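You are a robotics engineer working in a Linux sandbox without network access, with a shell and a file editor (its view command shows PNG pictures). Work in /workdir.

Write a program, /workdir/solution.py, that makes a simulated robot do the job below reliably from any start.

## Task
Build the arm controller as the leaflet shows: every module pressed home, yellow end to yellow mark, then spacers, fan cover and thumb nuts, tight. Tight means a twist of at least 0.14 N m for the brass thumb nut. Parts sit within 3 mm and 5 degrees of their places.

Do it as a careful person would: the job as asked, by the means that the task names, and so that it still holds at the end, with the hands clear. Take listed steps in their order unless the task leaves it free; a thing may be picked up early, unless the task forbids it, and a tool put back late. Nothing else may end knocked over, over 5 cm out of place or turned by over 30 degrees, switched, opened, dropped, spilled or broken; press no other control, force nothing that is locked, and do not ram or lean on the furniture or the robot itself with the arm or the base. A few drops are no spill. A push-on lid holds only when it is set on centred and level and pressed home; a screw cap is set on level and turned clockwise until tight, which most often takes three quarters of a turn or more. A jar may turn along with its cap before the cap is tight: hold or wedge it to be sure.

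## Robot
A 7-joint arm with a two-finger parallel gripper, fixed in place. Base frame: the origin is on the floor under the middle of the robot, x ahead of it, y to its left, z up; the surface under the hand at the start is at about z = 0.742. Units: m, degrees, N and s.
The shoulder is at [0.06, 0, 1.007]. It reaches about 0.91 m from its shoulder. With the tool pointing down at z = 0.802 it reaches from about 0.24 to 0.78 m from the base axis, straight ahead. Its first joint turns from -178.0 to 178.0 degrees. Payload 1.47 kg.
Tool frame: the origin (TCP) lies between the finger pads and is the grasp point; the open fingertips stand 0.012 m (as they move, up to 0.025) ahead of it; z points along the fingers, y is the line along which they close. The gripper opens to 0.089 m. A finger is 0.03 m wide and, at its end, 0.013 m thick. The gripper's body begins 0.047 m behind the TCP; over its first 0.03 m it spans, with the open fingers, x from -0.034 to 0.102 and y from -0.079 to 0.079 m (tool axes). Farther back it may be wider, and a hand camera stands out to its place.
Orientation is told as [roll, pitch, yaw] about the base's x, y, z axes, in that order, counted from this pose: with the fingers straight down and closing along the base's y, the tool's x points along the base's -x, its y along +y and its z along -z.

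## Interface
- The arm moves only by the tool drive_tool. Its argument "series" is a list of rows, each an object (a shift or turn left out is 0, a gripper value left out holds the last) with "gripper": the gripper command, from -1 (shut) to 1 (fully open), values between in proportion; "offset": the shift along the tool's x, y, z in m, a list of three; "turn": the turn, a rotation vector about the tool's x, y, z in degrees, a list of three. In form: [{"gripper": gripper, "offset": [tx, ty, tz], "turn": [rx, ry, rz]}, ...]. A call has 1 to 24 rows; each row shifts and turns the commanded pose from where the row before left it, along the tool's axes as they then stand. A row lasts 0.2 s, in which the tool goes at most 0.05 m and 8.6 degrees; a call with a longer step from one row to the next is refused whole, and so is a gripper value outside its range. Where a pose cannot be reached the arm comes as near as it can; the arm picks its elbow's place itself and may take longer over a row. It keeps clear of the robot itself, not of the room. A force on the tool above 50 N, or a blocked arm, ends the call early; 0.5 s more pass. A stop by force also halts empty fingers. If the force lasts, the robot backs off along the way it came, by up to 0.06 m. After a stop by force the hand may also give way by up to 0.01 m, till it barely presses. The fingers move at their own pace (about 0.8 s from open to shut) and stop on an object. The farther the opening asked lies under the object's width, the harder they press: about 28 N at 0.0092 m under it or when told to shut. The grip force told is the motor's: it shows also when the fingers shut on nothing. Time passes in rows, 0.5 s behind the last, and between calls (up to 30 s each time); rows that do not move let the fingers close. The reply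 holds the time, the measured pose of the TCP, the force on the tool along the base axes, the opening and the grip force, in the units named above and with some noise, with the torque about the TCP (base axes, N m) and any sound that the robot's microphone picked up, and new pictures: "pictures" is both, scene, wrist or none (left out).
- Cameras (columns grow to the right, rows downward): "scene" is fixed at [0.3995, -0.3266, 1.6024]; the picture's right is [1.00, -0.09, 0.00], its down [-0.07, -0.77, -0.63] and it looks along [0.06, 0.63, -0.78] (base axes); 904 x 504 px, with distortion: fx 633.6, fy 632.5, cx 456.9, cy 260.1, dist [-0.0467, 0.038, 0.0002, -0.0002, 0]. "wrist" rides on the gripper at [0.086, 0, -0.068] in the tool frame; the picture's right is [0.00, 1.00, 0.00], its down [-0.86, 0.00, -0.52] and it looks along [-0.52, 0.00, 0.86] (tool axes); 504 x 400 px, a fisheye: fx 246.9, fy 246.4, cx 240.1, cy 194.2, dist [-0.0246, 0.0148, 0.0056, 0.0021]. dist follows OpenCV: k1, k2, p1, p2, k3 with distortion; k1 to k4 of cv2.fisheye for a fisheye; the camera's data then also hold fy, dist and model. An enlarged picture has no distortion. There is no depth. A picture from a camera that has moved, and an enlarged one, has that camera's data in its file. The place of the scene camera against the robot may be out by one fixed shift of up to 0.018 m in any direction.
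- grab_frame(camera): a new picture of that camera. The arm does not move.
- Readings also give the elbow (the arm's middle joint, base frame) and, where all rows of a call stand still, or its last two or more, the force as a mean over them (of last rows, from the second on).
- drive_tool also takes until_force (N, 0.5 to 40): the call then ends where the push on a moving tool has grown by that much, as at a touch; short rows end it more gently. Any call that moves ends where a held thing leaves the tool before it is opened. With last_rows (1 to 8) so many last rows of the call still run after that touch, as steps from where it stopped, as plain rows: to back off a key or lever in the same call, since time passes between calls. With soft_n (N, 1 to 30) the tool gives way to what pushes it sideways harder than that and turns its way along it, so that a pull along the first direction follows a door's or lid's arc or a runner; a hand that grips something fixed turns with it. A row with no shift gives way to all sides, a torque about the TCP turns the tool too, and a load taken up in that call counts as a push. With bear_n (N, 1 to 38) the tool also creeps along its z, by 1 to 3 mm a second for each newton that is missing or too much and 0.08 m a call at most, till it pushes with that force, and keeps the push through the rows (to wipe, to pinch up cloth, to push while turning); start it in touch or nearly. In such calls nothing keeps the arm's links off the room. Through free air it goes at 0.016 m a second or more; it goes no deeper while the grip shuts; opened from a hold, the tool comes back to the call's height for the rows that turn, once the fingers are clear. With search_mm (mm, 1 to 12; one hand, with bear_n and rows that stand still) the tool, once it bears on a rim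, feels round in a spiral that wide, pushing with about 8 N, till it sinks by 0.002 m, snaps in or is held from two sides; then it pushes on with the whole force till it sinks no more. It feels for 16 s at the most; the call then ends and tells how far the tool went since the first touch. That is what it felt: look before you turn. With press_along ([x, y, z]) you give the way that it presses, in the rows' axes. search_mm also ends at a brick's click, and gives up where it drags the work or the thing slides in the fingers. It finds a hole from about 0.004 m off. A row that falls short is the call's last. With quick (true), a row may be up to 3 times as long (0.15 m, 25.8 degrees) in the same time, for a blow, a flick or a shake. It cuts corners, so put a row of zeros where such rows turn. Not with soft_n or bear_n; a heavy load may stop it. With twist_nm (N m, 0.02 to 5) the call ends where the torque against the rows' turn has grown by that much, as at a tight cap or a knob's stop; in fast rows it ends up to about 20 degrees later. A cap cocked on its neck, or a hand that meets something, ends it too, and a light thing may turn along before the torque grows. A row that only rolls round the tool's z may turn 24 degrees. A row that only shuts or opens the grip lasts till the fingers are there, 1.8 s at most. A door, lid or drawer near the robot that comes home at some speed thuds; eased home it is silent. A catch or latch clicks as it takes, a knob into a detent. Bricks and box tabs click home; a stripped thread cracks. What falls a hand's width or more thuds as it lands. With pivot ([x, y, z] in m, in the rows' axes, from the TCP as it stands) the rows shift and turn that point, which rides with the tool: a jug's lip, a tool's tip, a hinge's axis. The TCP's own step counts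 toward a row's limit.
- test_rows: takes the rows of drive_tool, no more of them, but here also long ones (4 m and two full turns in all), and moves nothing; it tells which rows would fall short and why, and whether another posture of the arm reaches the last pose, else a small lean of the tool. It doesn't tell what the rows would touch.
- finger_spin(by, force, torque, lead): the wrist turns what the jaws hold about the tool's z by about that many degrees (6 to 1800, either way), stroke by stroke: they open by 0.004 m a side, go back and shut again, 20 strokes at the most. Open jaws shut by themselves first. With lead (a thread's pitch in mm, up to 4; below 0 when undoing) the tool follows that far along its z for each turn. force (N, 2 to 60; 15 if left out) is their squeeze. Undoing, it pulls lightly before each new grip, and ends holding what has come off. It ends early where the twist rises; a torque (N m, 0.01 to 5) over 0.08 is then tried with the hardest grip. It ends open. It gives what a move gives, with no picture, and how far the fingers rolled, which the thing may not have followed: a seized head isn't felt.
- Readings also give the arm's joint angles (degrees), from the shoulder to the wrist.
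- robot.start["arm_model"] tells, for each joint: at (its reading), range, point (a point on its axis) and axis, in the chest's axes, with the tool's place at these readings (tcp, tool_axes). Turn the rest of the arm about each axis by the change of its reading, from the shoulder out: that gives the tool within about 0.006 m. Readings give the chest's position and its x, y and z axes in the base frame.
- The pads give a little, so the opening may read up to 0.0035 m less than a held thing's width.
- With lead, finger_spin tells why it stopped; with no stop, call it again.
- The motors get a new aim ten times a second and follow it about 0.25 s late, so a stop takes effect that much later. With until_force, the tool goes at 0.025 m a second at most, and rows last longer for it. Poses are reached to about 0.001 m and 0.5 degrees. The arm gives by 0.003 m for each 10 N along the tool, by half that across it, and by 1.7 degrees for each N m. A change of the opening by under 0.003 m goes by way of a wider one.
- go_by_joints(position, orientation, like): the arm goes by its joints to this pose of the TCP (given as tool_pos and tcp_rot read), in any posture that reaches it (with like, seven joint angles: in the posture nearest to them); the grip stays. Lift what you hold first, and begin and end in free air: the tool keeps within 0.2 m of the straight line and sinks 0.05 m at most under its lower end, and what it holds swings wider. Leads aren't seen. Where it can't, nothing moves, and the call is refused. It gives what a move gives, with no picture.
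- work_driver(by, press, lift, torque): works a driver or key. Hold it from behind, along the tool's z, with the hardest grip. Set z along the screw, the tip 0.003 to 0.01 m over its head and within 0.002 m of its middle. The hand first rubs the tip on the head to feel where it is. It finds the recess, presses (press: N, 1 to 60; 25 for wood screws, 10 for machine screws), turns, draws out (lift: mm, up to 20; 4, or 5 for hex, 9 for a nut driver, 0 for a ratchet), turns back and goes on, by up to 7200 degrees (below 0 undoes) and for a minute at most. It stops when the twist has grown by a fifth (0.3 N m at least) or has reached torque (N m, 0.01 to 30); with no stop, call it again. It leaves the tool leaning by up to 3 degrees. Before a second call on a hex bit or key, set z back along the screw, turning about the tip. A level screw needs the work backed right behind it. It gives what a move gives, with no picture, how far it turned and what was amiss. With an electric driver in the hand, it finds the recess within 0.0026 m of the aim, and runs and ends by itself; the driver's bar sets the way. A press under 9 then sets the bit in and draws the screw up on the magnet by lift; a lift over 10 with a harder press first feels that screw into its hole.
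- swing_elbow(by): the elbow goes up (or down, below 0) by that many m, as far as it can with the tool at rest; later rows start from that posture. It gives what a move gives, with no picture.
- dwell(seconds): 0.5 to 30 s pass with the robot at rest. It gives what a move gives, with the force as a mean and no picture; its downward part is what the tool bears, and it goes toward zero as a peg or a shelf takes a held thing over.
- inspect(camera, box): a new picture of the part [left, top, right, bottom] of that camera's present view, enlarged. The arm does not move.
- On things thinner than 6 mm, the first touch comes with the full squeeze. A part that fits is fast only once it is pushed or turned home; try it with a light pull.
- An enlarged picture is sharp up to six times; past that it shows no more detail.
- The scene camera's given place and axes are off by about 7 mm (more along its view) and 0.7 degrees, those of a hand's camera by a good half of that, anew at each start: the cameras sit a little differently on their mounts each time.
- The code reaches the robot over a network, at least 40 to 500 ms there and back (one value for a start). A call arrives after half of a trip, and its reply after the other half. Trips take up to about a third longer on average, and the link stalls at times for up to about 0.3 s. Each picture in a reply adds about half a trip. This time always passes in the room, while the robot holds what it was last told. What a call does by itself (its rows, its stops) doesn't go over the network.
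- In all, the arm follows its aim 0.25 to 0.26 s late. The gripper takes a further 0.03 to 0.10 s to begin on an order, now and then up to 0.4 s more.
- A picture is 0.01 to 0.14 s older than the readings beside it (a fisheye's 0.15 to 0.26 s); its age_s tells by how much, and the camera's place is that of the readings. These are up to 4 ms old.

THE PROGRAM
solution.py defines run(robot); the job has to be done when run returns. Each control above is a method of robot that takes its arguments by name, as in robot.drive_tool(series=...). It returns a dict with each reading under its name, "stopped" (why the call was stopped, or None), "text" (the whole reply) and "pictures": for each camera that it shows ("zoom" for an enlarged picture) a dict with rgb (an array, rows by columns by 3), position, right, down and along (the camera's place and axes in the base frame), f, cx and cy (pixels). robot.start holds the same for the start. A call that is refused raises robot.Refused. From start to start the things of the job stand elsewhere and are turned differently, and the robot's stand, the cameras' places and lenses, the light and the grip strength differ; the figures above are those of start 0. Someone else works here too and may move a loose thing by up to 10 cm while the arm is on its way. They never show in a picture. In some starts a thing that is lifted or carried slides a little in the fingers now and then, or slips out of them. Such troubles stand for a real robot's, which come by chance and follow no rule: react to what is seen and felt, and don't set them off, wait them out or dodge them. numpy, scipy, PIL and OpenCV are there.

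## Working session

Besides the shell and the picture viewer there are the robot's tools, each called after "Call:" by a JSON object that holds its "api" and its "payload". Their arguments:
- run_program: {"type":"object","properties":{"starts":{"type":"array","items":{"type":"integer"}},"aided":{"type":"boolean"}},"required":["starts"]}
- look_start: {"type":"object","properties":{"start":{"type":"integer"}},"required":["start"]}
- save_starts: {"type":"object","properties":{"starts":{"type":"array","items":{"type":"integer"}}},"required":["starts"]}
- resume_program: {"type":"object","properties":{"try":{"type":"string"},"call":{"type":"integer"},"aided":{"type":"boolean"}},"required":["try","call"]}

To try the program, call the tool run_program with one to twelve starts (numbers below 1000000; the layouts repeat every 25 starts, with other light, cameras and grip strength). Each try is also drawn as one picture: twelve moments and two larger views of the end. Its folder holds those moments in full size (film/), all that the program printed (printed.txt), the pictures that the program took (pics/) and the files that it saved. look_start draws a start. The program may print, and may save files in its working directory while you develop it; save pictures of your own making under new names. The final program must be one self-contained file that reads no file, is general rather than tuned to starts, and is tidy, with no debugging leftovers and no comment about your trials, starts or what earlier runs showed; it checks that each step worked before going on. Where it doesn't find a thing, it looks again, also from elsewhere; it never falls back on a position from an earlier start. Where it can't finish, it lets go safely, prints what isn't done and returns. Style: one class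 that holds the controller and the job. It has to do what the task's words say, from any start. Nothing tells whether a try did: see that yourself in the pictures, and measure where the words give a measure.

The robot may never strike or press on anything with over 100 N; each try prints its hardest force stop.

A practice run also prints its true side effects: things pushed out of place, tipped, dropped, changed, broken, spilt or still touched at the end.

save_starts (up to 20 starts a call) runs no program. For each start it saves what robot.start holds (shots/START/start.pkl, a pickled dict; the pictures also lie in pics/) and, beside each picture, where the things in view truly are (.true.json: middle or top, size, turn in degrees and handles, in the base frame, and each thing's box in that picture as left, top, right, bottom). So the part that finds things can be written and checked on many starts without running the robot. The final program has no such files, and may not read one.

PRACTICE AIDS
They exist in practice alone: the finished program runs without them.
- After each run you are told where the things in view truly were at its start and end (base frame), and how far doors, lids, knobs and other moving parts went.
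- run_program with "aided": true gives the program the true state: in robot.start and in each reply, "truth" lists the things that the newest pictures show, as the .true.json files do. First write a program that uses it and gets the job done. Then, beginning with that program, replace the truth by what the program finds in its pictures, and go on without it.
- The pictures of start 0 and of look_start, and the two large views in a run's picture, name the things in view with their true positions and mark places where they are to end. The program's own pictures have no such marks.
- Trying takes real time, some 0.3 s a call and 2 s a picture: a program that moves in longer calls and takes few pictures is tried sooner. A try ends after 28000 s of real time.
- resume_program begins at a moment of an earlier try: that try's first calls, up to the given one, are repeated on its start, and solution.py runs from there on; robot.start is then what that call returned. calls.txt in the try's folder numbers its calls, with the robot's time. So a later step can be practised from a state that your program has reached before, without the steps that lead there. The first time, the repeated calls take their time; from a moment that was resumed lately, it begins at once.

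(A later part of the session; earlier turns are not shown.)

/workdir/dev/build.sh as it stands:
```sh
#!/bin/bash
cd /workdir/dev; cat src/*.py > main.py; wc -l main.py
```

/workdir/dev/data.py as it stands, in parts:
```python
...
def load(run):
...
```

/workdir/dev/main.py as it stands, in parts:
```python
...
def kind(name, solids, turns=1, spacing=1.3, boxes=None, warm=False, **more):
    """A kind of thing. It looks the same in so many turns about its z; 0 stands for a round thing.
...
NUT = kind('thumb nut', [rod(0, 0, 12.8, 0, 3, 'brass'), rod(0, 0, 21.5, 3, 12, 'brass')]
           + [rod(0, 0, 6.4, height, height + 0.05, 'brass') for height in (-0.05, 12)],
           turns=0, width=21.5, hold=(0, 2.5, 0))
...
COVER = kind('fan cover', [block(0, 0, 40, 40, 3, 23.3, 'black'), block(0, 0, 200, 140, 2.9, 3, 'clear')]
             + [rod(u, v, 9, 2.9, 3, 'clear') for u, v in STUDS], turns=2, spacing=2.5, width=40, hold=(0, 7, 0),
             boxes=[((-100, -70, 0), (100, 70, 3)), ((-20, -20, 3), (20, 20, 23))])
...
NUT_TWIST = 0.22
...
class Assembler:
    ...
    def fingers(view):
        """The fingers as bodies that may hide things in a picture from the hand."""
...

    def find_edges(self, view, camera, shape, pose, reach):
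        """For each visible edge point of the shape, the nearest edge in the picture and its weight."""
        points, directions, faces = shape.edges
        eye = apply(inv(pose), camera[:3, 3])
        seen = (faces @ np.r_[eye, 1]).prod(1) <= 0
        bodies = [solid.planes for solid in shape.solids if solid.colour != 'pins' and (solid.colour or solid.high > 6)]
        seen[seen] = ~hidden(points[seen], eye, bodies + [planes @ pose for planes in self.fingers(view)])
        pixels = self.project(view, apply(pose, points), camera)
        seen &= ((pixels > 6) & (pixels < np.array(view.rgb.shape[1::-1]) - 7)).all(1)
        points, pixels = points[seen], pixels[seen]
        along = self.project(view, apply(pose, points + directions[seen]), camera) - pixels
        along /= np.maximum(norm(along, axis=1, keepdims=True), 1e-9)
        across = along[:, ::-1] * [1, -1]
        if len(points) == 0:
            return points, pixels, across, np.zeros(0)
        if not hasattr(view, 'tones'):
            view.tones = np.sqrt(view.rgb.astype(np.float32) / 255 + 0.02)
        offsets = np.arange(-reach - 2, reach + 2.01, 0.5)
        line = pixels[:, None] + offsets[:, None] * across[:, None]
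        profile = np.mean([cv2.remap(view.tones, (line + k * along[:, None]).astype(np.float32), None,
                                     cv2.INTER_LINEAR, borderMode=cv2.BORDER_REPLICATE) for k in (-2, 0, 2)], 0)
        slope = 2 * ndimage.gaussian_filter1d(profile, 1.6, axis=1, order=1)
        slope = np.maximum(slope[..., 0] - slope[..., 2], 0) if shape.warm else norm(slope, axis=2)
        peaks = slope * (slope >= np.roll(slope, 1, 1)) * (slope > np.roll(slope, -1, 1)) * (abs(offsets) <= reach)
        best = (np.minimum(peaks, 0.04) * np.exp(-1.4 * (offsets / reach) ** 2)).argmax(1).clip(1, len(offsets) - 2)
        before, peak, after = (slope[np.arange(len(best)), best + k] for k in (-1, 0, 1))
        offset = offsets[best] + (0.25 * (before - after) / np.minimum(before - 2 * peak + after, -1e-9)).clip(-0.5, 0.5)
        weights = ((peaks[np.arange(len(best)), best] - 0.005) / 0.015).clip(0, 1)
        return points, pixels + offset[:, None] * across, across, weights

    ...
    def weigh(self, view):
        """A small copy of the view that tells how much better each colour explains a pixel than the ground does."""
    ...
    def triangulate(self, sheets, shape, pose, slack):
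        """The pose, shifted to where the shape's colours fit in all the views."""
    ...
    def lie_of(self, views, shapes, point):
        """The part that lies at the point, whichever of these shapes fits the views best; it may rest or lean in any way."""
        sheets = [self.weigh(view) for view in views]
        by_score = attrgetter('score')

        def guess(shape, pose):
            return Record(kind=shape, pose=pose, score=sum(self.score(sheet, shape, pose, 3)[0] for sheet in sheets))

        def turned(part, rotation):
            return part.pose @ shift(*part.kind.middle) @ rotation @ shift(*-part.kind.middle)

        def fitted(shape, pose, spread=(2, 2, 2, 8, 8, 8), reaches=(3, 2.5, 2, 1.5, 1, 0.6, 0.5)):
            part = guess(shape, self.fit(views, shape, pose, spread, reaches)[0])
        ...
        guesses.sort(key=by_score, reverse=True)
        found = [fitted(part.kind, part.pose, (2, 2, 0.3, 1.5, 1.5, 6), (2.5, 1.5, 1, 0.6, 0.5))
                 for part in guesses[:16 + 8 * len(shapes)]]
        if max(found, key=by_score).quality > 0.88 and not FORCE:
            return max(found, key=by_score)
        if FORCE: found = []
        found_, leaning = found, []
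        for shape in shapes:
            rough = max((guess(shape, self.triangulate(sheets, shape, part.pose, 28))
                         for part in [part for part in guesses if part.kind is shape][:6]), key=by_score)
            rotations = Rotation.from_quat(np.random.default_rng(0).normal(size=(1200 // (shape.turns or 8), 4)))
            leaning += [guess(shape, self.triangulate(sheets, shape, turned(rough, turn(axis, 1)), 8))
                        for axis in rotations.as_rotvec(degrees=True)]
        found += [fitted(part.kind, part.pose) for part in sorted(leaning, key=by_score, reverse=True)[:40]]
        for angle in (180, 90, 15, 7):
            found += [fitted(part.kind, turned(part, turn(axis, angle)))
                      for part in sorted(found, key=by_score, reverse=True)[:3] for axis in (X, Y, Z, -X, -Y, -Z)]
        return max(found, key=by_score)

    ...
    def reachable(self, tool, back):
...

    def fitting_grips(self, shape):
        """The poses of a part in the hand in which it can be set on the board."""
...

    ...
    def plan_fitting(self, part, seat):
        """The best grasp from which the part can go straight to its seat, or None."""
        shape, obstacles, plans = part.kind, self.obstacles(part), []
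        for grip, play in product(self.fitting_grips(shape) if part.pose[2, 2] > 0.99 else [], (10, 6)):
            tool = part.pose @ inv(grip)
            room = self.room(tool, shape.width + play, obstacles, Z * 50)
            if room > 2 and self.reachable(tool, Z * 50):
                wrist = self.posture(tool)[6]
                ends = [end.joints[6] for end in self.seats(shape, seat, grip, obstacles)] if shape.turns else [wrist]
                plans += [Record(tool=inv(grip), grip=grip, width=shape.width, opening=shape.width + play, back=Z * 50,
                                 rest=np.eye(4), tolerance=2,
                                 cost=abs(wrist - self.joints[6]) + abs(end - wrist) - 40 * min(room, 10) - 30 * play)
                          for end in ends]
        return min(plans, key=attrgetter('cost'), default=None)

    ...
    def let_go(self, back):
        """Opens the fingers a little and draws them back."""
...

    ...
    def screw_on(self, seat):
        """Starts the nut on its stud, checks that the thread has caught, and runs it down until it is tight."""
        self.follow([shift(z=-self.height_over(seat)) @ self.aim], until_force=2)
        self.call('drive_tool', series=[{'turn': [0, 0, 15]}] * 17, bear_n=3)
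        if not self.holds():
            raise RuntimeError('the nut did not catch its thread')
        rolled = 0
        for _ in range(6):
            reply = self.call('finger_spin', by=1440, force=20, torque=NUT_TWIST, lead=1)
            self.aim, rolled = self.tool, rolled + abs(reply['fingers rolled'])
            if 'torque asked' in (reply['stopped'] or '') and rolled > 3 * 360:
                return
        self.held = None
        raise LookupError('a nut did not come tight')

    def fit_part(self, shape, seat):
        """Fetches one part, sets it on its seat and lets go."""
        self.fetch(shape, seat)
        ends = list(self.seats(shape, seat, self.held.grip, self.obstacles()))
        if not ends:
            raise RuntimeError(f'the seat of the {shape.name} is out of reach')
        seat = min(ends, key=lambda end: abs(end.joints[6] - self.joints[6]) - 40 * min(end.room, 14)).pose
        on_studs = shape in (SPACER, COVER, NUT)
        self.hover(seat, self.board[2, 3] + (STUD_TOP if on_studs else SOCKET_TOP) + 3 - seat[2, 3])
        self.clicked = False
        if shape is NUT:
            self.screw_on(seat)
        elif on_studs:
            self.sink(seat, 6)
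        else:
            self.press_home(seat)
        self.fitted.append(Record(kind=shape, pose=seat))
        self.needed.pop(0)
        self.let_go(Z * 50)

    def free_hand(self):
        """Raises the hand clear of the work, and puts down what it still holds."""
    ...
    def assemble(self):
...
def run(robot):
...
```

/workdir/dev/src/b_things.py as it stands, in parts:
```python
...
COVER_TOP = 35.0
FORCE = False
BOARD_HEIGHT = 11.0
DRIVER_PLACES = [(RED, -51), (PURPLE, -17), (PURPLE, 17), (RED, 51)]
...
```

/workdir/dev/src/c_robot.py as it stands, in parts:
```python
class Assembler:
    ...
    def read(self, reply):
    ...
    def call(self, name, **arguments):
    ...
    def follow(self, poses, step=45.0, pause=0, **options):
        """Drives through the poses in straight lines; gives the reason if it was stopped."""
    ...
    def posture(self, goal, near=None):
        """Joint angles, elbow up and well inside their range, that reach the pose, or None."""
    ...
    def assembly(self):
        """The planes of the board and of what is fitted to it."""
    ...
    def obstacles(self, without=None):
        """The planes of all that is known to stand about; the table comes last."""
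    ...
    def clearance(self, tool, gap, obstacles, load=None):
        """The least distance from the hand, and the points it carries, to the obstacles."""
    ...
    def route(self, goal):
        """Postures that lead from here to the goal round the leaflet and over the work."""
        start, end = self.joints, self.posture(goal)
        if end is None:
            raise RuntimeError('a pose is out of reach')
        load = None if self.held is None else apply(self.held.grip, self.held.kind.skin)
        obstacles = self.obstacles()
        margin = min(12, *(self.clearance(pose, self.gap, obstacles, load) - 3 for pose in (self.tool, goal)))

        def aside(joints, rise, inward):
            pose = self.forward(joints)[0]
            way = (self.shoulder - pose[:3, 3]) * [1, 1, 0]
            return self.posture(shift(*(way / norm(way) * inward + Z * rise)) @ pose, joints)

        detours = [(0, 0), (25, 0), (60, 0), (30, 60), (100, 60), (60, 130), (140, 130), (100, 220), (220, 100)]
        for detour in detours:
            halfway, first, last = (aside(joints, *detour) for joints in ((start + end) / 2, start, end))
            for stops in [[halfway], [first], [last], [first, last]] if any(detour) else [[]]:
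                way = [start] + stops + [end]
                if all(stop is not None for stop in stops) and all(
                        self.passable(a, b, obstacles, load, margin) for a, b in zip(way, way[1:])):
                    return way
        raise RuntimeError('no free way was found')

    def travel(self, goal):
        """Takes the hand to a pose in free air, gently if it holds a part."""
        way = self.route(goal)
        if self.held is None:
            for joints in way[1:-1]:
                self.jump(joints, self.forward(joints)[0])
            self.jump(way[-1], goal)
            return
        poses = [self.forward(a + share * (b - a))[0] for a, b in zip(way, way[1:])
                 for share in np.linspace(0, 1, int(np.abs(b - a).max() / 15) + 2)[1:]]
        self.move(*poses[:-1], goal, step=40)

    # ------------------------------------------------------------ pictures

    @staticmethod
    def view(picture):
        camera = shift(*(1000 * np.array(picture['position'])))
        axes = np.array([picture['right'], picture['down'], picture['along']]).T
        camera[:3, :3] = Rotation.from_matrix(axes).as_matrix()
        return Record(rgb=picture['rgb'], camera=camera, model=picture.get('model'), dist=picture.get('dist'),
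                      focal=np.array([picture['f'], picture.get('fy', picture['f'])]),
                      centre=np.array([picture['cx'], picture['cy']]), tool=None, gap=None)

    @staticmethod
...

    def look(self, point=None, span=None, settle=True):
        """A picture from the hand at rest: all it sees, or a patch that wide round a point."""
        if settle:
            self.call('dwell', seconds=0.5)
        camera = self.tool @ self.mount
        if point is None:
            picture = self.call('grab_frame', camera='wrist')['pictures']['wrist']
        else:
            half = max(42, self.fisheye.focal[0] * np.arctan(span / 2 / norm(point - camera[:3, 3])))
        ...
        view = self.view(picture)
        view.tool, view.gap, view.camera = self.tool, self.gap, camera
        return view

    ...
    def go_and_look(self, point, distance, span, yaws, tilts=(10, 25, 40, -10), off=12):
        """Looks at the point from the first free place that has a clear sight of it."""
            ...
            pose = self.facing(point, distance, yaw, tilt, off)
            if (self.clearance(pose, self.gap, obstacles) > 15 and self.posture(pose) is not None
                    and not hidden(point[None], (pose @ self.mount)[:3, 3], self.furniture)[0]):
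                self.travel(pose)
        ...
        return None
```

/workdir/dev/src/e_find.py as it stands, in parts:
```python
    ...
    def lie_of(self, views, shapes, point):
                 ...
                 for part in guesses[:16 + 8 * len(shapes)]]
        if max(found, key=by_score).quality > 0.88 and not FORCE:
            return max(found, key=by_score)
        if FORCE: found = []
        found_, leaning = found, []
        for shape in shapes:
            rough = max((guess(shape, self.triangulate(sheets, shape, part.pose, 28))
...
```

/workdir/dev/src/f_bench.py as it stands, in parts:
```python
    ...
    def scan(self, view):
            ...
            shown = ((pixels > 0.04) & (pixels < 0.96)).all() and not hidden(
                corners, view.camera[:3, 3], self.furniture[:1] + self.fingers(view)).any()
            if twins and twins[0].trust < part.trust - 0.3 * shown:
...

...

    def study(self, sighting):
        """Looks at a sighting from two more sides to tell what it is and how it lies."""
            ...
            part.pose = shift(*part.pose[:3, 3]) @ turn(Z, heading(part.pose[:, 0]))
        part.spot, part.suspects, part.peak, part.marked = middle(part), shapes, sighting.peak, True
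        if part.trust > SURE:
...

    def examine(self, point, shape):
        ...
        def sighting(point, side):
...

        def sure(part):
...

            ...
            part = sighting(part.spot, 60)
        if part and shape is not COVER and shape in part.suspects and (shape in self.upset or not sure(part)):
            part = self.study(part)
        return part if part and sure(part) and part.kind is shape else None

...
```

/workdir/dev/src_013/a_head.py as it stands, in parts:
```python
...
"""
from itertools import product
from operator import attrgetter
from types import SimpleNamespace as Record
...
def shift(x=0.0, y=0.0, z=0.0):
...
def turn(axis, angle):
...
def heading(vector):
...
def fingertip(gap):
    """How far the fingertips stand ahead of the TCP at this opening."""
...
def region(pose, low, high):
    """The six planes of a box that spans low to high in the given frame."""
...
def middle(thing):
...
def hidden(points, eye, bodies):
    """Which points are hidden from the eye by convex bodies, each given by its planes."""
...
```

```bash
cd /workdir; python3 - <<'E'
import pickle
L=pickle.load(open('runs/015_start27/log.pkl','rb'))
for e in L:
    if e['name']=='finger_spin':
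        print({k:v for k,v in e.items() if k not in('pictures','chest axes')})
E
grep -n "=====\|!!!!!\|real" runs/015_start27/trace.txt; tail -40 runs/015_start27/trace.txt | cut -c1-260; cat dev/e9.py; cat tmp/d3.py tmp/d9.py
```

```text
{'stopped': None, 'text': 't: 863.0\ntool_pos: [0.476, 0.0278, 0.8185]\ntcp_rot: [0.0, 0.1, 29.7]\nwrist_force: [0.1, -0.8, -0.1]\nmean force: [-0.16, 0.06, -0.06]\nmoment: [-0.02, 0.03, 0.0]\nfinger_gap: 0.0326\ngripper_force: 0.0\njoint angles: [13.2, 4.6, -9.4, 139.0, 1.2, 36.5, 153.2]\nelbow: [0.1361, 0.0077, 1.2936]\nchest position: [-0.0, -0.0, 1.0068]\nchest axes: [[1.0, 0.0, 0.0], [0.0, 1.0, 0.0], [0.0, 0.0, 1.0]]\nfingers rolled: 1080.0\nstrokes: 7', 't': 863.0, 'tool_pos': [0.476, 0.0278, 0.8185], 'tcp_rot': [0.0, 0.1, 29.7], 'wrist_force': [0.1, -0.8, -0.1], 'mean force': [-0.16, 0.06, -0.06], 'moment': [-0.02, 0.03, 0.0], 'finger_gap': 0.0326, 'gripper_force': 0.0, 'joint angles': [13.2, 4.6, -9.4, 139.0, 1.2, 36.5, 153.2], 'elbow': [0.1361, 0.0077, 1.2936], 'chest position': [-0.0, -0.0, 1.0068], 'fingers rolled': 1080.0, 'strokes': 7, 'name': 'finger_spin', 'kw': {'by': 1440, 'force': 20, 'torque': 0.22, 'lead': 1}, 'tag': ''}
{'stopped': 'the twist at the wrist rose to the torque asked for', 'text': 't: 929.3\ntool_pos: [0.4761, 0.0277, 0.8165]\ntcp_rot: [0.4, 0.1, 114.1]\nwrist_force: [-0.6, 0.2, 0.3]\nmean force: [0.22, -0.1, -0.05]\nmoment: [0.01, 0.04, 0.01]\nfinger_gap: 0.0326\ngripper_force: 0.1\njoint angles: [6.4, 4.9, -2.5, 138.8, 0.0, 36.5, 69.8]\nelbow: [0.1381, 0.0052, 1.295]\nchest position: [-0.0, -0.0, 1.0068]\nchest axes: [[1.0, 0.0, 0.0], [0.0, 1.0, 0.0], [0.0, 0.0, 1.0]]\nfingers rolled: 871.0\nstrokes: 7\nstopped: the twist at the wrist rose to the torque asked for', 't': 929.3, 'tool_pos': [0.4761, 0.0277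, 0.8165], 'tcp_rot': [0.4, 0.1, 114.1], 'wrist_force': [-0.6, 0.2, 0.3], 'mean force': [0.22, -0.1, -0.05], 'moment': [0.01, 0.04, 0.01], 'finger_gap': 0.0326, 'gripper_force': 0.1, 'joint angles': [6.4, 4.9, -2.5, 138.8, 0.0, 36.5, 69.8], 'elbow': [0.1381, 0.0052, 1.295], 'chest position': [-0.0, -0.0, 1.0068], 'fingers rolled': 871.0, 'strokes': 7, 'name': 'finger_spin', 'kw': {'by': 1440, 'force': 20, 'torque': 0.22, 'lead': 1}, 'tag': ''}
{'stopped': None, 'text': 't: 1050.7\ntool_pos: [0.4758, -0.1482, 0.8172]\ntcp_rot: [0.0, 0.4, 4.6]\nwrist_force: [0.6, -0.2, -0.2]\nmean force: [0.09, 0.06, 0.16]\nmoment: [0.02, -0.02, 0.01]\nfinger_gap: 0.0326\ngripper_force: 0.1\njoint angles: [1.5, 9.4, -21.0, 133.6, 5.1, 38.1, 152.1]\nelbow: [0.1594, -0.0138, 1.2881]\nchest position: [-0.0, -0.0, 1.0068]\nchest axes: [[1.0, 0.0, 0.0], [0.0, 1.0, 0.0], [0.0, 0.0, 1.0]]\nfingers rolled: 1090.0\nstrokes: 7', 't': 1050.7, 'tool_pos': [0.4758, -0.1482, 0.8172], 'tcp_rot': [0.0, 0.4, 4.6], 'wrist_force': [0.6, -0.2, -0.2], 'mean force': [0.09, 0.06, 0.16], 'moment': [0.02, -0.02, 0.01], 'finger_gap': 0.0326, 'gripper_force': 0.1, 'joint angles': [1.5, 9.4, -21.0, 133.6, 5.1, 38.1, 152.1], 'elbow': [0.1594, -0.0138, 1.2881], 'chest position': [-0.0, -0.0, 1.0068], 'fingers rolled': 1090.0, 'strokes': 7, 'name': 'finger_spin', 'kw': {'by': 1440, 'force': 20, 'torque': 0.22, 'lead': 1}, 'tag': ''}
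{'stopped': 'the twist at the wrist rose to the torque asked for', 'text': 't: 1116.2\ntool_pos: [0.4762, -0.1485, 0.8147]\ntcp_rot: [0.5, -0.2, 108.6]\nwrist_force: [0.1, -0.2, 0.9]\nmean force: [-0.02, -0.03, -0.09]\nmoment: [0.0, 0.01, 0.02]\nfinger_gap: 0.0331\ngripper_force: 0.0\njoint angles: [-6.0, 9.5, -13.6, 133.4, 3.4, 37.9, 49.3]\nelbow: [0.1557, -0.0256, 1.2881]\nchest position: [-0.0, -0.0, 1.0068]\nchest axes: [[1.0, 0.0, 0.0], [0.0, 1.0, 0.0], [0.0, 0.0, 1.0]]\nfingers rolled: 846.0\nstrokes: 7\nstopped: the twist at the wrist rose to the torque asked for', 't': 1116.2, 'tool_pos': [0.4762, -0.1485, 0.8147], 'tcp_rot': [0.5, -0.2, 108.6], 'wrist_force': [0.1, -0.2, 0.9], 'mean force': [-0.02, -0.03, -0.09], 'moment': [0.0, 0.01, 0.02], 'finger_gap': 0.0331, 'gripper_force': 0.0, 'joint angles': [-6.0, 9.5, -13.6, 133.4, 3.4, 37.9, 49.3], 'elbow': [0.1557, -0.0256, 1.2881], 'chest position': [-0.0, -0.0, 1.0068], 'fingers rolled': 846.0, 'strokes': 7, 'name': 'finger_spin', 'kw': {'by': 1440, 'force': 20, 'torque': 0.22, 'lead': 1}, 'tag': ''}
{'stopped': None, 'text': 't: 1234.2\ntool_pos: [0.3604, -0.148, 0.8196]\ntcp_rot: [-0.7, -0.7, -9.4]\nwrist_force: [-0.6, 0.0, 0.4]\nmean force: [0.06, -0.02, -0.11]\nmoment: [0.02, 0.0, 0.02]\nfinger_gap: 0.0325\ngripper_force: 0.1\njoint angles: [-35.7, -10.6, 10.1, 156.2, 2.6, 33.5, 161.6]\nelbow: [0.0619, 0.0082, 1.3055]\nchest position: [-0.0, -0.0, 1.0068]\nchest axes: [[1.0, 0.0, 0.0], [0.0, 1.0, 0.0], [0.0, 0.0, 1.0]]\nfingers rolled: 1090.0\nstrokes: 7', 't': 1234.2, 'tool_pos': [0.3604, -0.148, 0.8196], 'tcp_rot': [-0.7, -0.7, -9.4], 'wrist_force': [-0.6, 0.0, 0.4], 'mean force': [0.06, -0.02, -0.11], 'moment': [0.02, 0.0, 0.02], 'finger_gap': 0.0325, 'gripper_force': 0.1, 'joint angles': [-35.7, -10.6, 10.1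, 156.2, 2.6, 33.5, 161.6], 'elbow': [0.0619, 0.0082, 1.3055], 'chest position': [-0.0, -0.0, 1.0068], 'fingers rolled': 1090.0, 'strokes': 7, 'name': 'finger_spin', 'kw': {'by': 1440, 'force': 20, 'torque': 0.22, 'lead': 1}, 'tag': ''}
{'stopped': 'the twist at the wrist rose to the torque asked for', 'text': 't: 1300.2\ntool_pos: [0.3598, -0.1477, 0.8155]\ntcp_rot: [-0.7, 0.3, 81.7]\nwrist_force: [0.1, 0.1, 0.7]\nmean force: [0.0, -0.04, 0.11]\nmoment: [-0.02, 0.01, 0.02]\nfinger_gap: 0.0325\ngripper_force: 0.1\njoint angles: [-23.3, -9.9, -3.0, 156.5, -1.1, 32.6, 72.9]\nelbow: [0.062, -0.0046, 1.3042]\nchest position: [-0.0, -0.0, 1.0068]\nchest axes: [[1.0, 0.0, 0.0], [0.0, 1.0, 0.0], [0.0, 0.0, 1.0]]\nfingers rolled: 846.0\nstrokes: 7\nstopped: the twist at the wrist rose to the torque asked for', 't': 1300.2, 'tool_pos': [0.3598, -0.1477, 0.8155], 'tcp_rot': [-0.7, 0.3, 81.7], 'wrist_force': [0.1, 0.1, 0.7], 'mean force': [0.0, -0.04, 0.11], 'moment': [-0.02, 0.01, 0.02], 'finger_gap': 0.0325, 'gripper_force': 0.1, 'joint angles': [-23.3, -9.9, -3.0, 156.5, -1.1, 32.6, 72.9], 'elbow': [0.062, -0.0046, 1.3042], 'chest position': [-0.0, -0.0, 1.0068], 'fingers rolled': 846.0, 'strokes': 7, 'name': 'finger_spin', 'kw': {'by': 1440, 'force': 20, 'torque': 0.22, 'lead': 1}, 'tag': ''}
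{'stopped': None, 'text': 't: 1424.3\ntool_pos: [0.3603, 0.0281, 0.8176]\ntcp_rot: [-0.1, -0.2, -16.9]\nwrist_force: [-0.5, 0.3, 0.0]\nmean force: [0.21, -0.09, 0.09]\nmoment: [0.0, 0.03, -0.03]\nfinger_gap: 0.0331\ngripper_force: 0.0\njoint angles: [-47.5, -27.8, 58.5, 160.0, 36.7, 41.4, 175.6]\nelbow: [0.0164, 0.1138, 1.2802]\nchest position: [-0.0, -0.0, 1.0068]\nchest axes: [[1.0, 0.0, 0.0], [0.0, 1.0, 0.0], [0.0, 0.0, 1.0]]\nfingers rolled: 971.0\nstrokes: 6', 't': 1424.3, 'tool_pos': [0.3603, 0.0281, 0.8176], 'tcp_rot': [-0.1, -0.2, -16.9], 'wrist_force': [-0.5, 0.3, 0.0], 'mean force': [0.21, -0.09, 0.09], 'moment': [0.0, 0.03, -0.03], 'finger_gap': 0.0331, 'gripper_force': 0.0, 'joint angles': [-47.5, -27.8, 58.5, 160.0, 36.7, 41.4, 175.6], 'elbow': [0.0164, 0.1138, 1.2802], 'chest position': [-0.0, -0.0, 1.0068], 'fingers rolled': 971.0, 'strokes': 6, 'name': 'finger_spin', 'kw': {'by': 1440, 'force': 20, 'torque': 0.22, 'lead': 1}, 'tag': ''}
{'stopped': None, 'text': 't: 1500.6\ntool_pos: [0.36, 0.0283, 0.8155]\ntcp_rot: [0.3, 0.6, 113.9]\nwrist_force: [-0.4, -0.8, -0.1]\nmean force: [0.03, -0.01, -0.14]\nmoment: [0.01, -0.01, -0.03]\nfinger_gap: 0.0323\ngripper_force: 0.1\njoint angles: [-14.9, -17.1, 22.7, 161.8, 10.3, 34.5, 64.4]\nelbow: [0.0274, 0.0268, 1.3001]\nchest position: [-0.0, -0.0, 1.0068]\nchest axes: [[1.0, 0.0, 0.0], [0.0, 1.0, 0.0], [0.0, 0.0, 1.0]]\nfingers rolled: 1009.0\nstrokes: 8', 't': 1500.6, 'tool_pos': [0.36, 0.0283, 0.8155], 'tcp_rot': [0.3, 0.6, 113.9], 'wrist_force': [-0.4, -0.8, -0.1], 'mean force': [0.03, -0.01, -0.14], 'moment': [0.01, -0.01, -0.03], 'finger_gap': 0.0323, 'gripper_force': 0.1, 'joint angles': [-14.9, -17.1, 22.7, 161.8, 10.3, 34.5, 64.4], 'elbow': [0.0274, 0.0268, 1.3001], 'chest position': [-0.0, -0.0, 1.0068],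 'fingers rolled': 1009.0, 'strokes': 8, 'name': 'finger_spin', 'kw': {'by': 1440, 'force': 20, 'torque': 0.22, 'lead': 1}, 'tag': ''}
{'stopped': 'the twist at the wrist rose to the torque asked for', 'text': 't: 1541.6\ntool_pos: [0.3604, 0.0282, 0.8151]\ntcp_rot: [0.5, 0.1, -173.2]\nwrist_force: [-0.2, 0.4, -0.5]\nmean force: [0.13, 0.17, -0.05]\nmoment: [-0.01, 0.02, -0.01]\nfinger_gap: 0.0323\ngripper_force: 0.0\njoint angles: [-12.2, -16.8, 19.6, 162.0, 9.0, 34.1, -7.7]\nelbow: [0.0266, 0.026, 1.3038]\nchest position: [-0.0, -0.0, 1.0068]\nchest axes: [[1.0, 0.0, 0.0], [0.0, 1.0, 0.0], [0.0, 0.0, 1.0]]\nfingers rolled: 159.0\nstrokes: 6\nstopped: the twist at the wrist rose to the torque asked for', 't': 1541.6, 'tool_pos': [0.3604, 0.0282, 0.8151], 'tcp_rot': [0.5, 0.1, -173.2], 'wrist_force': [-0.2, 0.4, -0.5], 'mean force': [0.13, 0.17, -0.05], 'moment': [-0.01, 0.02, -0.01], 'finger_gap': 0.0323, 'gripper_force': 0.0, 'joint angles': [-12.2, -16.8, 19.6, 162.0, 9.0, 34.1, -7.7], 'elbow': [0.0266, 0.026, 1.3038], 'chest position': [-0.0, -0.0, 1.0068], 'fingers rolled': 159.0, 'strokes': 6, 'name': 'finger_spin', 'kw': {'by': 1440, 'force': 20, 'torque': 0.22, 'lead': 1}, 'tag': ''}
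61:# ===== 0 red driver
94:# ===== 1 purple driver
130:# ===== 2 purple driver
165:# ===== 3 red driver
200:# ===== 4 teal power module
266:# ===== 5 black radio module
302:# ===== 6 blue processor
337:# ===== 7 orange relay
373:# ===== 8 orange relay
403:# ===== 9 green plug
469:# ===== 10 green plug
512:# ===== 11 spacer
546:# ===== 12 spacer
578:# ===== 13 spacer
614:# ===== 14 spacer
649:# ===== 15 fan cover
679:# ===== 16 thumb nut
748:# ===== 17 thumb nut
797:# ===== 18 thumb nut
841:# ===== 19 thumb nut
902:# real 2016 cpu 40
611 drive series=1 t1327.4 [559.9, -205.3, 795.0] [0.1, 0.0, 52.6] gap 31.4
612 drive series=3 until_force=5 t1329.5 [560.8, -206.6, 769.7] [0.1, 0.0, 52.5] gap 31.4
613 drive series=1 g=0.0 t1330.8 [560.8, -206.6, 769.8] [0.1, 0.0, 52.8] gap 21.8
614 drive series=4 t1332.5 [561.1, -206.7, 835.8] [0.1, 0.0, 52.8] gap 21.8
615 drive series=24 t1338.3 [474.2, -55.8, 863.1] [0.0, -0.1, -172.8] gap 21.8
616 drive series=21 t1343.2 [359.1, 27.3, 846.2] [-0.1, -0.1, -55.0] gap 21.8
617 dwell  t1344.4 [359.2, 27.3, 846.1] [-0.1, 0.0, -55.1] gap 21.8
618 inspect box=[171, 180, 310, 319]
# fit measure_grip thumb nut q0.67 [-0.06, -0.19, -0.1, -0.5, 0.18, 0.05]
# fit measure_grip thumb nut q0.51 [0.09, 0.73, 1.62, 4.23, -1.08, -0.04]
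# fit measure_grip thumb nut q0.25 [-0.15, -0.05, -0.25, -1.34, 0.4, 0.02]
# fit measure_grip thumb nut q0.33 [0.08, -0.34, 0.19, 2.32, -0.67, -0.02]
619 drive series=1 until_force=2.5 t1346.4 [359.4, 27.9, 826.3] [0.1, 0.1, -54.8] gap 21.8
# miss [0.03, -0.08, 10.19]
620 drive series=1 until_force=2 t1347.6 [359.8, 28.2, 821.7] [0.1, 0.0, -54.8] gap 21.8 STOP stopped in row 1: the force on the tool changed by as much as was asked
621 drive series=17 bear_n=3 t1351.7 [359.7, 27.5, 820.8] [0.0, -0.1, 49.9] gap 21.8 F[1.4, -2.8, 3.4]
622 drive series=1 until_force=2.5 t1352.8 [359.7, 27.6, 820.8] [0.0, -0.1, 49.8] gap 21.8 STOP stopped in row 1: the force on the tool changed by as much as was asked
623 drive series=1 until_force=4 t1353.7 [359.8, 27.5, 820.8] [0.3, -0.1, 50.4] gap 21.8
624 finger_spin by=1440 force=20 torque=0.22 lead=1 t1424.3 [360.3, 28.1, 817.6] [-0.1, -0.2, -16.9] gap 33.1 ['fingers rolled: 971.0', 'strokes: 6']
625 finger_spin by=1440 force=20 torque=0.22 lead=1 t1500.6 [360.0, 28.3, 815.5] [0.3, 0.6, 113.9] gap 32.3 ['fingers rolled: 1009.0', 'strokes: 8']
626 finger_spin by=1440 force=20 torque=0.22 lead=1 t1541.6 [360.4, 28.2, 815.1] [0.5, 0.1, -173.2] gap 32.3 STOP the twist at the wrist rose to the torque asked for ['fingers rolled: 159.0', 'strokes: 6']
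# screwed [0.29, 0.28, -1.01]
627 drive series=1 g=39.3 t1542.8 [360.3, 28.2, 815.1] [0.5, 0.1, -173.2] gap 39.6
628 drive series=4 t1544.3 [360.0, 29.1, 866.8] [0.5, 0.2, -173.2] gap 39.6
629 go_by_joints  t1545.5 [357.5, -50.8, 1003.6] [-0.2, 10.3, 170.5] gap 39.6
630 dwell  t1546.7 [358.3, -50.9, 1003.6] [0.0, 10.1, 170.6] gap 39.6
631 inspect box=[141, 13, 339, 211]
# Traceback (most recent call last):
  File "/workdir/dev/dev.py", line 59, in run
    try: a.work()
         ~~~~~~^^
  File "/workdir/dev/main.py", line 1342, in work
    self.look(self.board[:3, 3], 280)
    ~~~~~~~~~^^^^^^^^^^^^^^^^^^^^^^^^
  File "/workdir/dev/dev.py", line 17, in look
    s.views.append(dict({k:x for k,x in vars(v).items() if k!='rgb'},caller=[sys._getframe(i).f_code.co_name for i in range(1,7)],held=None if s.held is None else (s.held.kind.name,s.held.grip),done=len(s.fitted),board=s.board,truth=s.tr.log[-1].get('truth')))
                                                                             ~~~~~~~~~~~~~^^^
ValueError: call stack is not deep enough

# real 2016 cpu 40
"""Practice only: drop parts from a tilted hand and photograph how they lie."""
from dev import *
import dev
from data import kind_of
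class Drop(Dev):
    def scan(s,view,sought=None): return super().scan(view,None)
    def truth(s,shape,pt):
        T=[t for t in s.tr.log[-1].get('truth') or [] if kind_of(t['name']) is shape]
        return min(T,key=lambda t:norm(np.array(t['centre'][:2])*1e3-pt[:2]),default=None)
    def work(s):
        rng=np.random.default_rng(int(os.getcwd().split('start')[-1].split('/')[0]) if 'start' in os.getcwd() else int(s.tool[0,3]*1e3))
        s.find_board()
        for tile in s.tiles: s.look_over(tile,330,260)
        s.samples=[]
        order=[POWER,RADIO,PROCESSOR,RED,PURPLE,RELAY,PLUG,NUT,RED,PURPLE,RELAY,PLUG,SPACER]
        for shape in order:
            try:
                s.tr.note('=====',shape.name)
                c=[p for p in s.parts if p.kind is shape and p.trust>SURE and not hasattr(p,'done')]
                if not c: continue
                part=s.examine(min(c,key=lambda p:abs(norm(middle(p)[:2])-500)),shape)
                if part is None: continue
                plan=s.plan_fitting(part,s.board@shift(*[pl for k,pl in PLACES if k is shape][0]))
                if plan is None: s.forget(part); continue
                s.pick(part,plan)
                for spot in s.free_spots()[:40:4]:
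                    tool=shift(*spot)@shift(z=rng.uniform(60,85))@turn(Z,heading(spot)+rng.uniform(-50,50))@hand(0,rng.uniform(0,50))@turn(X,rng.uniform(-35,35))@shift(z=-25)
                    if s.posture(tool) is not None and s.clearance(tool,s.gap+20,s.obstacles())>10: break
                s.travel(tool); s.grip(s.gap+20); s.held=None; s.call('dwell',seconds=1.5)
                pt=spot
                s.go_and_look(pt,330,300,heading(pt-s.shoulder)+np.array([0,45,-45,90,-90]))
                t=s.truth(shape,pt); s.tr.note('truth',t)
                if t is None: continue
                pt=np.array(t['centre'])*1e3; first=len(s.views)-1
                s.parts.append(Record(kind=shape,pose=shift(*pt[:2],s.table),trust=1,done=1,examined=True))
                o=heading(pt-s.shoulder)
                s.go_and_look(pt,200,150,o+np.array([0,45,-45,90,-90]))
                s.go_and_look(pt,170,110,o+np.array([55,35,75,0]),(45,35,25,10))
                s.go_and_look(pt,170,110,o-np.array([55,35,75,0]),(45,35,25,10))
                s.samples.append((shape.name,t,list(range(first,len(s.views))))); pickle.dump(s.samples,open('samples.pkl','wb'))
            except RuntimeError as e:
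                s.tr.note('!!!!!',e)
                s.follow([shift(z=max(0,s.table+100-s.tool[2,3]))@s.tool]); s.grip(50); s.held=None
def run(robot): dev.run(robot,Drop)
import sys; sys.path.insert(0,'/workdir/dev')
from data import *
def samples():
    out=[]
    for run in sorted(glob.glob('/workdir/runs/014*')):
        D=run_views(run); a=asm(D); a.mount=D['mount']; a.board=D['board']; a.table=a.board[2,3]-11; a.furniture=D['furniture']; a.mat=D['mat']
        for name,t,idx in pickle.load(open(run+'/samples.pkl','rb')): out.append(Record(run=run,a=a,kind=BYNAME[name],t=t,P=np.array(t['centre'])*1e3,views=[D['views'][i] for i in idx]))
    return sorted(out,key=lambda s:[k.name for k in KINDS].index(s.kind.name))
def crop(a,v,P,h=26,n=180):
    px=a.project(v,P); r=h*v.focal[0]/norm(P-v.camera[:3,3]); k=n/2/r
    M=np.array([[k,0,n/2-k*px[0]],[0,k,n/2-k*px[1]]]); return cv2.warpAffine(v.rgb,M,(n,n),flags=cv2.INTER_CUBIC),M
if __name__=='__main__':
    S=samples(); print(len(S)); L=[]
    for i,s in enumerate(S):
        im,_=crop(s.a,s.views[min(2,len(s.views)-1)],s.P); cv2.putText(im,f'{i} z{s.P[2]-742:.0f}',(4,14),0,.5,(255,255,0),1); L.append(im)
    sheet(L,9)
import os; os.environ['OMP_NUM_THREADS']=os.environ['OPENBLAS_NUM_THREADS']='1'
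from d3 import *
import time, main
main.FORCE=True
S=samples()
def ok(s,r):
    K=s.kind; tilt=np.degrees(np.arccos(np.clip(r.pose[2,2],-1,1))); d=norm(apply(r.pose,K.middle)-s.P)
    if K is SPACER: tilt=min(tilt,180-tilt)
    dy=wrap(heading(r.pose[:,0])-s.t['yaw']); dy=min(abs(dy),180-abs(dy))
    return r.kind is K and abs(tilt-s.t['tilt'])<8 and d<2.6 and (dy<8 or not K.turns or abs(r.pose[2,0])>.8)
for i,s in list(enumerate(S))[int(sys.argv[1])::2]:
    if len(s.views)<4: continue
    a=s.a; t=time.time()
    F=a.sightings(s.views[1],KINDS); near=min(F,key=lambda f:norm(f.spot[:2]-s.P[:2]))
    b=a.lie_of(s.views[1:],[s.kind],near.spot+Z*12*(i%3-1)); t=time.time()-t
    print(i,s.kind.name[:6],s.t['tilt'],'OK' if ok(s,b) else 'BAD','tilt%.0f d%.1f'%(np.degrees(np.arccos(np.clip(b.pose[2,2],-1,1))),norm(apply(b.pose,b.kind.middle)-s.P)),'q%.2f t%.2f'%(b.quality,b.trust),'%.0fs'%t,flush=True)
```

```bash
cd /workdir; ls runs/015_start27 runs/015_start27/film; cat runs/015_start27/printed.txt | tail -30; cat dev/show.py dev/crop.py tmp/b1.py tmp/t5.py
```

```text
runs/015_start27:
calls.txt
film
film.png
log.pkl
pics
printed.txt
solution.py
states.pkl
trace.txt
views.pkl

runs/015_start27/film:
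00_0s.png
01_46s.png
02_82s.png
03_136s.png
04_190s.png
05_310s.png
06_431s.png
07_626s.png
08_732s.png
09_981s.png
10_1234s.png
11_1547s.png
ENDED 20 ValueError('call stack is not deep enough')
done 20 t None cpu 40
# show.py run size cols call call ...
from data import *
D=run_views(sys.argv[1]); L=[]
for c in sys.argv[4:]:
    v=D['by'][int(c)]; im=cv2.resize(v.rgb,None,fx=int(sys.argv[2])/max(v.rgb.shape),fy=int(sys.argv[2])/max(v.rgb.shape),interpolation=cv2.INTER_AREA); cv2.putText(im,c,(4,14),0,.5,(255,255,0),1); L.append(im)
sheet(L,int(sys.argv[3]))
# crop.py run half cols call:u:v ...
from data import *
D=run_views(sys.argv[1]); a=asm(D); L=[]; h=float(sys.argv[2])
for c in sys.argv[4:]:
    c=c.split(':'); v=D['by'][int(c[0])]
    if len(c)>1: P=apply(D['board'],(float(c[1]),float(c[2]),0)); px=a.project(v,P); r=h*v.focal[0]/norm(P-v.camera[:3,3])
    else: px=np.array(v.rgb.shape[1::-1])/2; r=h*v.focal[0]/160
    k=150/r; im=cv2.warpAffine(v.rgb,np.array([[k,0,150-k*px[0]],[0,k,150-k*px[1]]]),(300,300),flags=cv2.INTER_CUBIC); cv2.putText(im,c[0],(4,14),0,.5,(255,255,0),1); L.append(im)
sheet(L,int(sys.argv[3]))
import sys; sys.path.insert(0,'/workdir/dev')
from data import *
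L=[]
for run,c in [x.split(':') for x in sys.argv[1:]]:
    D,a=restore(run,int(c)); v=D['by'][int(c)]; a.searching=True
    sh=a.weigh(v); F=a.sightings(v,[k for k in KINDS if k in a.needed])
    im=sh.rgb.copy(); ev=cv2.cvtColor((sh.strange*63).astype(np.uint8),cv2.COLOR_GRAY2RGB)
    for f in F:
        p=a.project(sh,f.spot).astype(int); cv2.putText(ev,'%.1f'%f.peak,tuple(p),0,.45,(255,0,0),1)
    L+=[im,ev]
sheet(L,4)
import os; os.environ['OMP_NUM_THREADS']=os.environ['OPENBLAS_NUM_THREADS']='1'
import sys; sys.path.insert(0,'/workdir/dev')
from data import *
import collections
R=collections.defaultdict(list)
for run in sorted(glob.glob('/workdir/runs/014*'))[int(sys.argv[1])::2]:
    D=run_views(run); a=asm(D); a.mount=D['mount']; a.board=D['board']; a.table=a.board[2,3]-11; a.furniture=D['furniture']; a.mat=D['mat']
    for v in D['views']:
        if v.caller[1]!='look_over': continue
        F=a.sightings(v,KINDS,a.backdrop())
        for K,T,t in truths(v):
            px=a.project(v,T[:3,3]+Z*10)/v.rgb.shape[1::-1]
            if t.get('tilt',0)>5 or (px<.12).any() or (px>.88).any() or t['centre'][2]>.77: continue
            f=min(F,key=lambda f:norm(middle(f)[:2]-T[:2,3]),default=None)
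            if f is None or f.kind is not K or norm(middle(f)[:2]-T[:2,3])>4: R[K.name].append(-1); print('miss',run[-7:],v.call,K.name,f and (f.kind.name,round(f.trust,2),round(norm(middle(f)[:2]-T[:2,3])))); continue
            dy=abs(wrap(heading(f.pose[:,0])-t['yaw']))
            if K.turns==1 and dy>10: print('yaw',run[-7:],v.call,K.name,dy,f.trust,f.marked)
            R[K.name].append(f.trust)
for k,v in R.items(): print(k,len(v),np.sort(v)[:6].round(2),np.median(v).round(2))
```

```bash
cd /workdir; python3 - <<'E'
import re
p='dev/src/b_things.py'; s=open(p).read(); s=s.replace("FORCE = False\n",""); open(p,'w').write(s)
p='dev/src/e_find.py'; s=open(p).read()
s=s.replace(""" > 0.88 and not FORCE:
            return max(found, key=by_score)
        if FORCE: found = []
        found_, leaning = found, []
""",""" > 0.9:
            return max(found, key=by_score)
        leaning = []
""")
open(p,'w').write(s)
E
dev/build.sh; sed -i '/main.FORCE/d' tmp/d9.py; cd tmp; (python3 d9.py 0 > o0 2>&1 &  python3 d9.py 1 > o1 2>&1; wait); sort -n o0 o1 | paste - - | column -t
```

```text
1391 main.pybash: column: command not found
```

```bash
cd /workdir/tmp; sort -n o0 o1 | paste - -
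```

```text
0 red dr 102 OK tilt101 d0.6 q0.94 t1.21 14s	2 red dr 102 OK tilt102 d0.7 q0.86 t1.10 16s
3 red dr 99 OK tilt100 d1.1 q0.91 t1.06 15s	4 red dr 0 OK tilt1 d0.5 q0.98 t1.14 16s
5 red dr 102 OK tilt104 d0.7 q1.00 t1.30 18s	6 red dr 0 OK tilt0 d0.3 q0.99 t1.23 18s
7 red dr 117 OK tilt117 d0.4 q0.91 t0.97 15s	8 purple 102 OK tilt102 d0.4 q0.98 t1.22 17s
9 purple 180 OK tilt177 d0.6 q0.94 t1.22 17s	10 purple 180 OK tilt178 d0.4 q0.98 t1.26 3s
11 purple 102 OK tilt102 d0.7 q0.95 t1.23 19s	12 purple 117 OK tilt117 d0.6 q0.99 t1.19 20s
13 purple 0 OK tilt1 d0.5 q0.97 t1.21 3s	14 purple 102 OK tilt102 d0.7 q0.98 t1.24 19s
15 purple 102 OK tilt102 d0.3 q0.98 t1.22 17s	16 teal p 0 OK tilt1 d1.4 q0.91 t1.18 3s
17 teal p 121 OK tilt121 d1.2 q0.91 t1.11 19s	18 teal p 121 OK tilt121 d0.7 q0.96 t1.10 18s
20 black  180 OK tilt178 d0.3 q0.93 t1.23 11s	21 black  180 OK tilt179 d0.5 q0.98 t1.28 14s
22 blue p 90 OK tilt89 d1.1 q0.93 t1.11 13s	24 blue p 0 OK tilt1 d0.6 q0.99 t1.29 12s
25 blue p 173 OK tilt173 d0.9 q0.99 t1.25 2s	26 orange 90 OK tilt88 d0.4 q0.93 t1.19 7s
27 orange 90 OK tilt87 d1.4 q0.97 t1.27 7s	28 orange 180 OK tilt179 d0.6 q0.95 t1.19 1s
29 green  90 OK tilt89 d0.7 q0.96 t1.26 8s	30 green  90 OK tilt89 d0.5 q0.95 t1.25 7s
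31 green  63 OK tilt62 d1.2 q0.93 t1.21 8s	32 green  180 OK tilt178 d1.1 q0.95 t1.25 8s
33 green  90 OK tilt91 d0.1 q0.96 t1.26 8s	34 green  90 OK tilt90 d0.2 q0.96 t1.26 1s
35 green  90 OK tilt89 d1.0 q0.97 t1.27 8s	36 spacer 92 OK tilt91 d0.8 q0.97 t1.27 5s
37 spacer 90 OK tilt90 d0.7 q0.94 t1.24 1s	38 spacer 90 OK tilt90 d1.7 q0.95 t1.25 5s
39 spacer 0 OK tilt0 d0.2 q0.91 t1.17 5s	40 spacer 90 OK tilt90 d0.7 q1.00 t1.30 1s
41 spacer 90 OK tilt90 d1.0 q0.89 t1.19 5s	
```

```bash
cd /workdir; python3 - <<'E'
def sub(p,a,b):
    s=open(p).read(); assert s.count(a)==1,(p,a,s.count(a)); open(p,'w').write(s.replace(a,b))
C,D,E_,F,G,H=[f'dev/src/{n}.py' for n in 'c_robot d_fit e_find f_bench g_grasp h_job'.split()]
# route gives None
sub(C,'''to the goal round the leaflet and over the work."""
        start, end = self.joints, self.posture(goal)
        if end is None:
            raise RuntimeError('a pose is out of reach')
''','''to the goal round the leaflet and over the work, or None."""
        start, end = self.joints, self.posture(goal)
        if end is None:
            return None
''')
sub(C,'''                    return way
        raise RuntimeError('no free way was found')
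''','''                    return way
        return None
''')
sub(C,'''        way = self.route(goal)
        if self.held is None:''','''        way = self.route(goal)
        if way is None:
            raise RuntimeError('no free way was found')
        if self.held is None:''')
sub(C,'''            if (self.clearance(pose, self.gap, obstacles) > 15 and self.posture(pose) is not None
                    and not hidden(point[None], (pose @ self.mount)[:3, 3], self.furniture)[0]):''',
'''            blind = hidden(point[None], (pose @ self.mount)[:3, 3], self.furniture)[0]
            if not blind and self.clearance(pose, self.gap, obstacles) > 15 and self.route(pose):''')
sub(C,"picture['cy']]), tool=None, gap=None)","picture['cy']]), screens=[])")
sub(C,"        view.tool, view.gap, view.camera = self.tool, self.gap, camera\n","""        view.tool, view.camera, view.screens = self.tool, camera, self.fingers()
""")
s=open(D).read(); i=s.index('    @staticmethod\n    def fingers'); j=s.index('    def find_edges'); open(D,'w').write(s[:i]+s[j:])
sub(C,'''    def look(self,''','''    def fingers(self):
        """The fingers as bodies that may hide things from the camera."""
        inner, tip = self.gap / 2, fingertip(self.gap)
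        return [region(self.tool @ turn(Z, side), *box) for side in (0, 180)
                for box in (((-17, inner - 0.3, tip - 42), (17, inner + 14, tip + 1)),
                            ((-15, inner, tip - 75), (15, inner + 32, tip - 38)))]

    def look(self,''')
sub(D,"self.fingers(view)","view.screens")
sub(E_,"self.fingers(view)","view.screens")
sub(F,"self.fingers(view)","view.screens")
sub(E_,'''        sheets = [self.weigh(view) for view in views]
        by_score''','''        sheets = [self.weigh(view) for view in views]
        views = [Record(**{**vars(view), 'screens': view.screens + self.assembly()}) for view in views]
        by_score''')
sub(E_,'''            rough = max((guess(shape, self.triangulate(sheets, shape, part.pose, 28))
                         for part in [part for part in guesses if part.kind is shape][:6]), key=by_score)
''','''            resting = [guess(shape, self.triangulate(sheets, shape, part.pose, 28))
                       for part in [part for part in guesses if part.kind is shape][:6]]
            rough = max(resting, key=by_score)
''')
sub(E_,"            leaning += [guess(shape, self.triangulate(sheets, shape, turned(rough, turn(axis, 1)), 8))\n                        for axis","            leaning += resting + [guess(shape, self.triangulate(sheets, shape, turned(rough, turn(axis, 1)), 8))\n                                  for axis")
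s=open(F).read(); i=s.index('    def study'); j=s.index('        part.spot, part.suspects, part.peak')
open(F,'w').write(s[:i]+'''    def study(self, sighting, shape):
        """Looks at a sighting from two more sides to tell whether it is a part of that shape, and how it lies."""
        outward, framing = heading(sighting.spot - self.shoulder), (280, 300) if shape is COVER else (170, 110)
        views = [self.go_and_look(sighting.spot, *framing, outward + side * np.array([55, 35, 75, 0, 110, 140]), (45, 35, 25, 10))
                 for side in (1, -1)]
        shapes = [other for other in sighting.suspects if (other is COVER) == (shape is COVER)]
        part = self.lie_of(sighting.views + [view for view in views if view is not None], shapes, sighting.spot)
        if part.pose[2, 2] > 0.998:
            part.pose = shift(*middle(part)) @ turn(Z, heading(part.pose[:, 0])) @ shift(*-part.kind.middle)
'''+s[j:])
sub(F,'''        if part and shape is not COVER and shape in part.suspects and (shape in self.upset or not sure(part)):
            part = self.study(part)''','''        if part and shape in part.suspects and (shape in self.upset or not sure(part)):
            part = self.study(part, shape)''')
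sub(G,'''        shape, obstacles, plans = part.kind, self.obstacles(part), []
        for grip, play in product(self.fitting_grips(shape) if part.pose[2, 2] > 0.99 else [], (10, 6)):
            tool = part.pose @ inv(grip)
            room = self.room(tool, shape.width + play, obstacles, Z * 50)
            if room > 2 and self.reachable(tool, Z * 50):''','''        shape, back, obstacles, plans = part.kind, 50 * part.pose[:3, 2], self.obstacles(part), []
        for grip, play in product(self.fitting_grips(shape) if back[2] > 44 else [], (10, 6)):
            tool = part.pose @ inv(grip)
            room = self.room(tool, shape.width + play, obstacles, back)
            if room > 2 and self.reachable(tool, back):''')
sub(G,"opening=shape.width + play, back=Z * 50,","opening=shape.width + play, back=back,")
s=open(H).read(); i=s.index('        rolled = 0\n'); j=s.index('    def fit_part')
open(H,'w').write(s[:i]+'''        rolled, stop = 0, None
        while not stop and rolled < 12 * 360:
            reply = self.call('finger_spin', by=1440, force=20, torque=NUT_TWIST, lead=1)
            self.aim, rolled, stop = self.tool, rolled + max(90, abs(reply['fingers rolled'])), reply['stopped']
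        if rolled < 3 * 360 or 'torque asked' not in (stop or ''):
            self.unscrew()
            raise RuntimeError('the nut did not run down its stud')

    def unscrew(self):
        for _ in range(4):
            self.call('finger_spin', by=-1440, force=20, torque=2 * NUT_TWIST, lead=-1)
            self.aim = self.tool
            if self.gap < NUT.width + 2:
                return
        self.let_go(Z * 50)
        raise LookupError('a nut neither comes tight nor comes off')

'''+s[j:])
s=open(H).read(); i=s.index('    def work'); j=s.index('def run(')
open(H,'w').write(s[:i]+'''    def withdraw(self):
        """Leaves the hand empty and well above the work."""
        for _ in range(3):
            with suppress(RuntimeError):
                self.free_hand()
        with suppress(RuntimeError):
            if self.held is not None:
                self.follow([shift(z=self.table - self.tool[2, 3]) @ self.aim], until_force=2.5)
                self.let_go(Z * 50)
            self.follow([shift(z=max(0, self.table + 200 - self.tool[2, 3])) @ self.aim])

    def work(self):
        try:
            self.assemble()
        except (LookupError, RuntimeError) as trouble:
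            print(f'Giving up: {trouble}.')
        self.withdraw()
        if self.needed:
            print('Not fitted:', ', '.join(shape.name for shape in self.needed))
        else:
            print('The controller is built.')


'''+s[j:])
sub('dev/src/a_head.py','from itertools import product\n','from contextlib import suppress\nfrom itertools import product\n')
E
dev/build.sh; grep -n "\.gap\b" dev/src/*.py | grep -v "self.gap"; grep -n "view.tool\|far.tool\|overview.tool" dev/src/*.py
```

```text
1418 main.py
dev/src/c_robot.py:256:        view.tool, view.camera, view.screens = self.tool, camera, self.fingers()
dev/src/f_bench.py:52:                    overview.camera = overview.tool @ self.mount
dev/src/f_bench.py:72:        self.mount, self.table = inv(far.tool) @ far.camera, self.board[2, 3] - BOARD_HEIGHT
```

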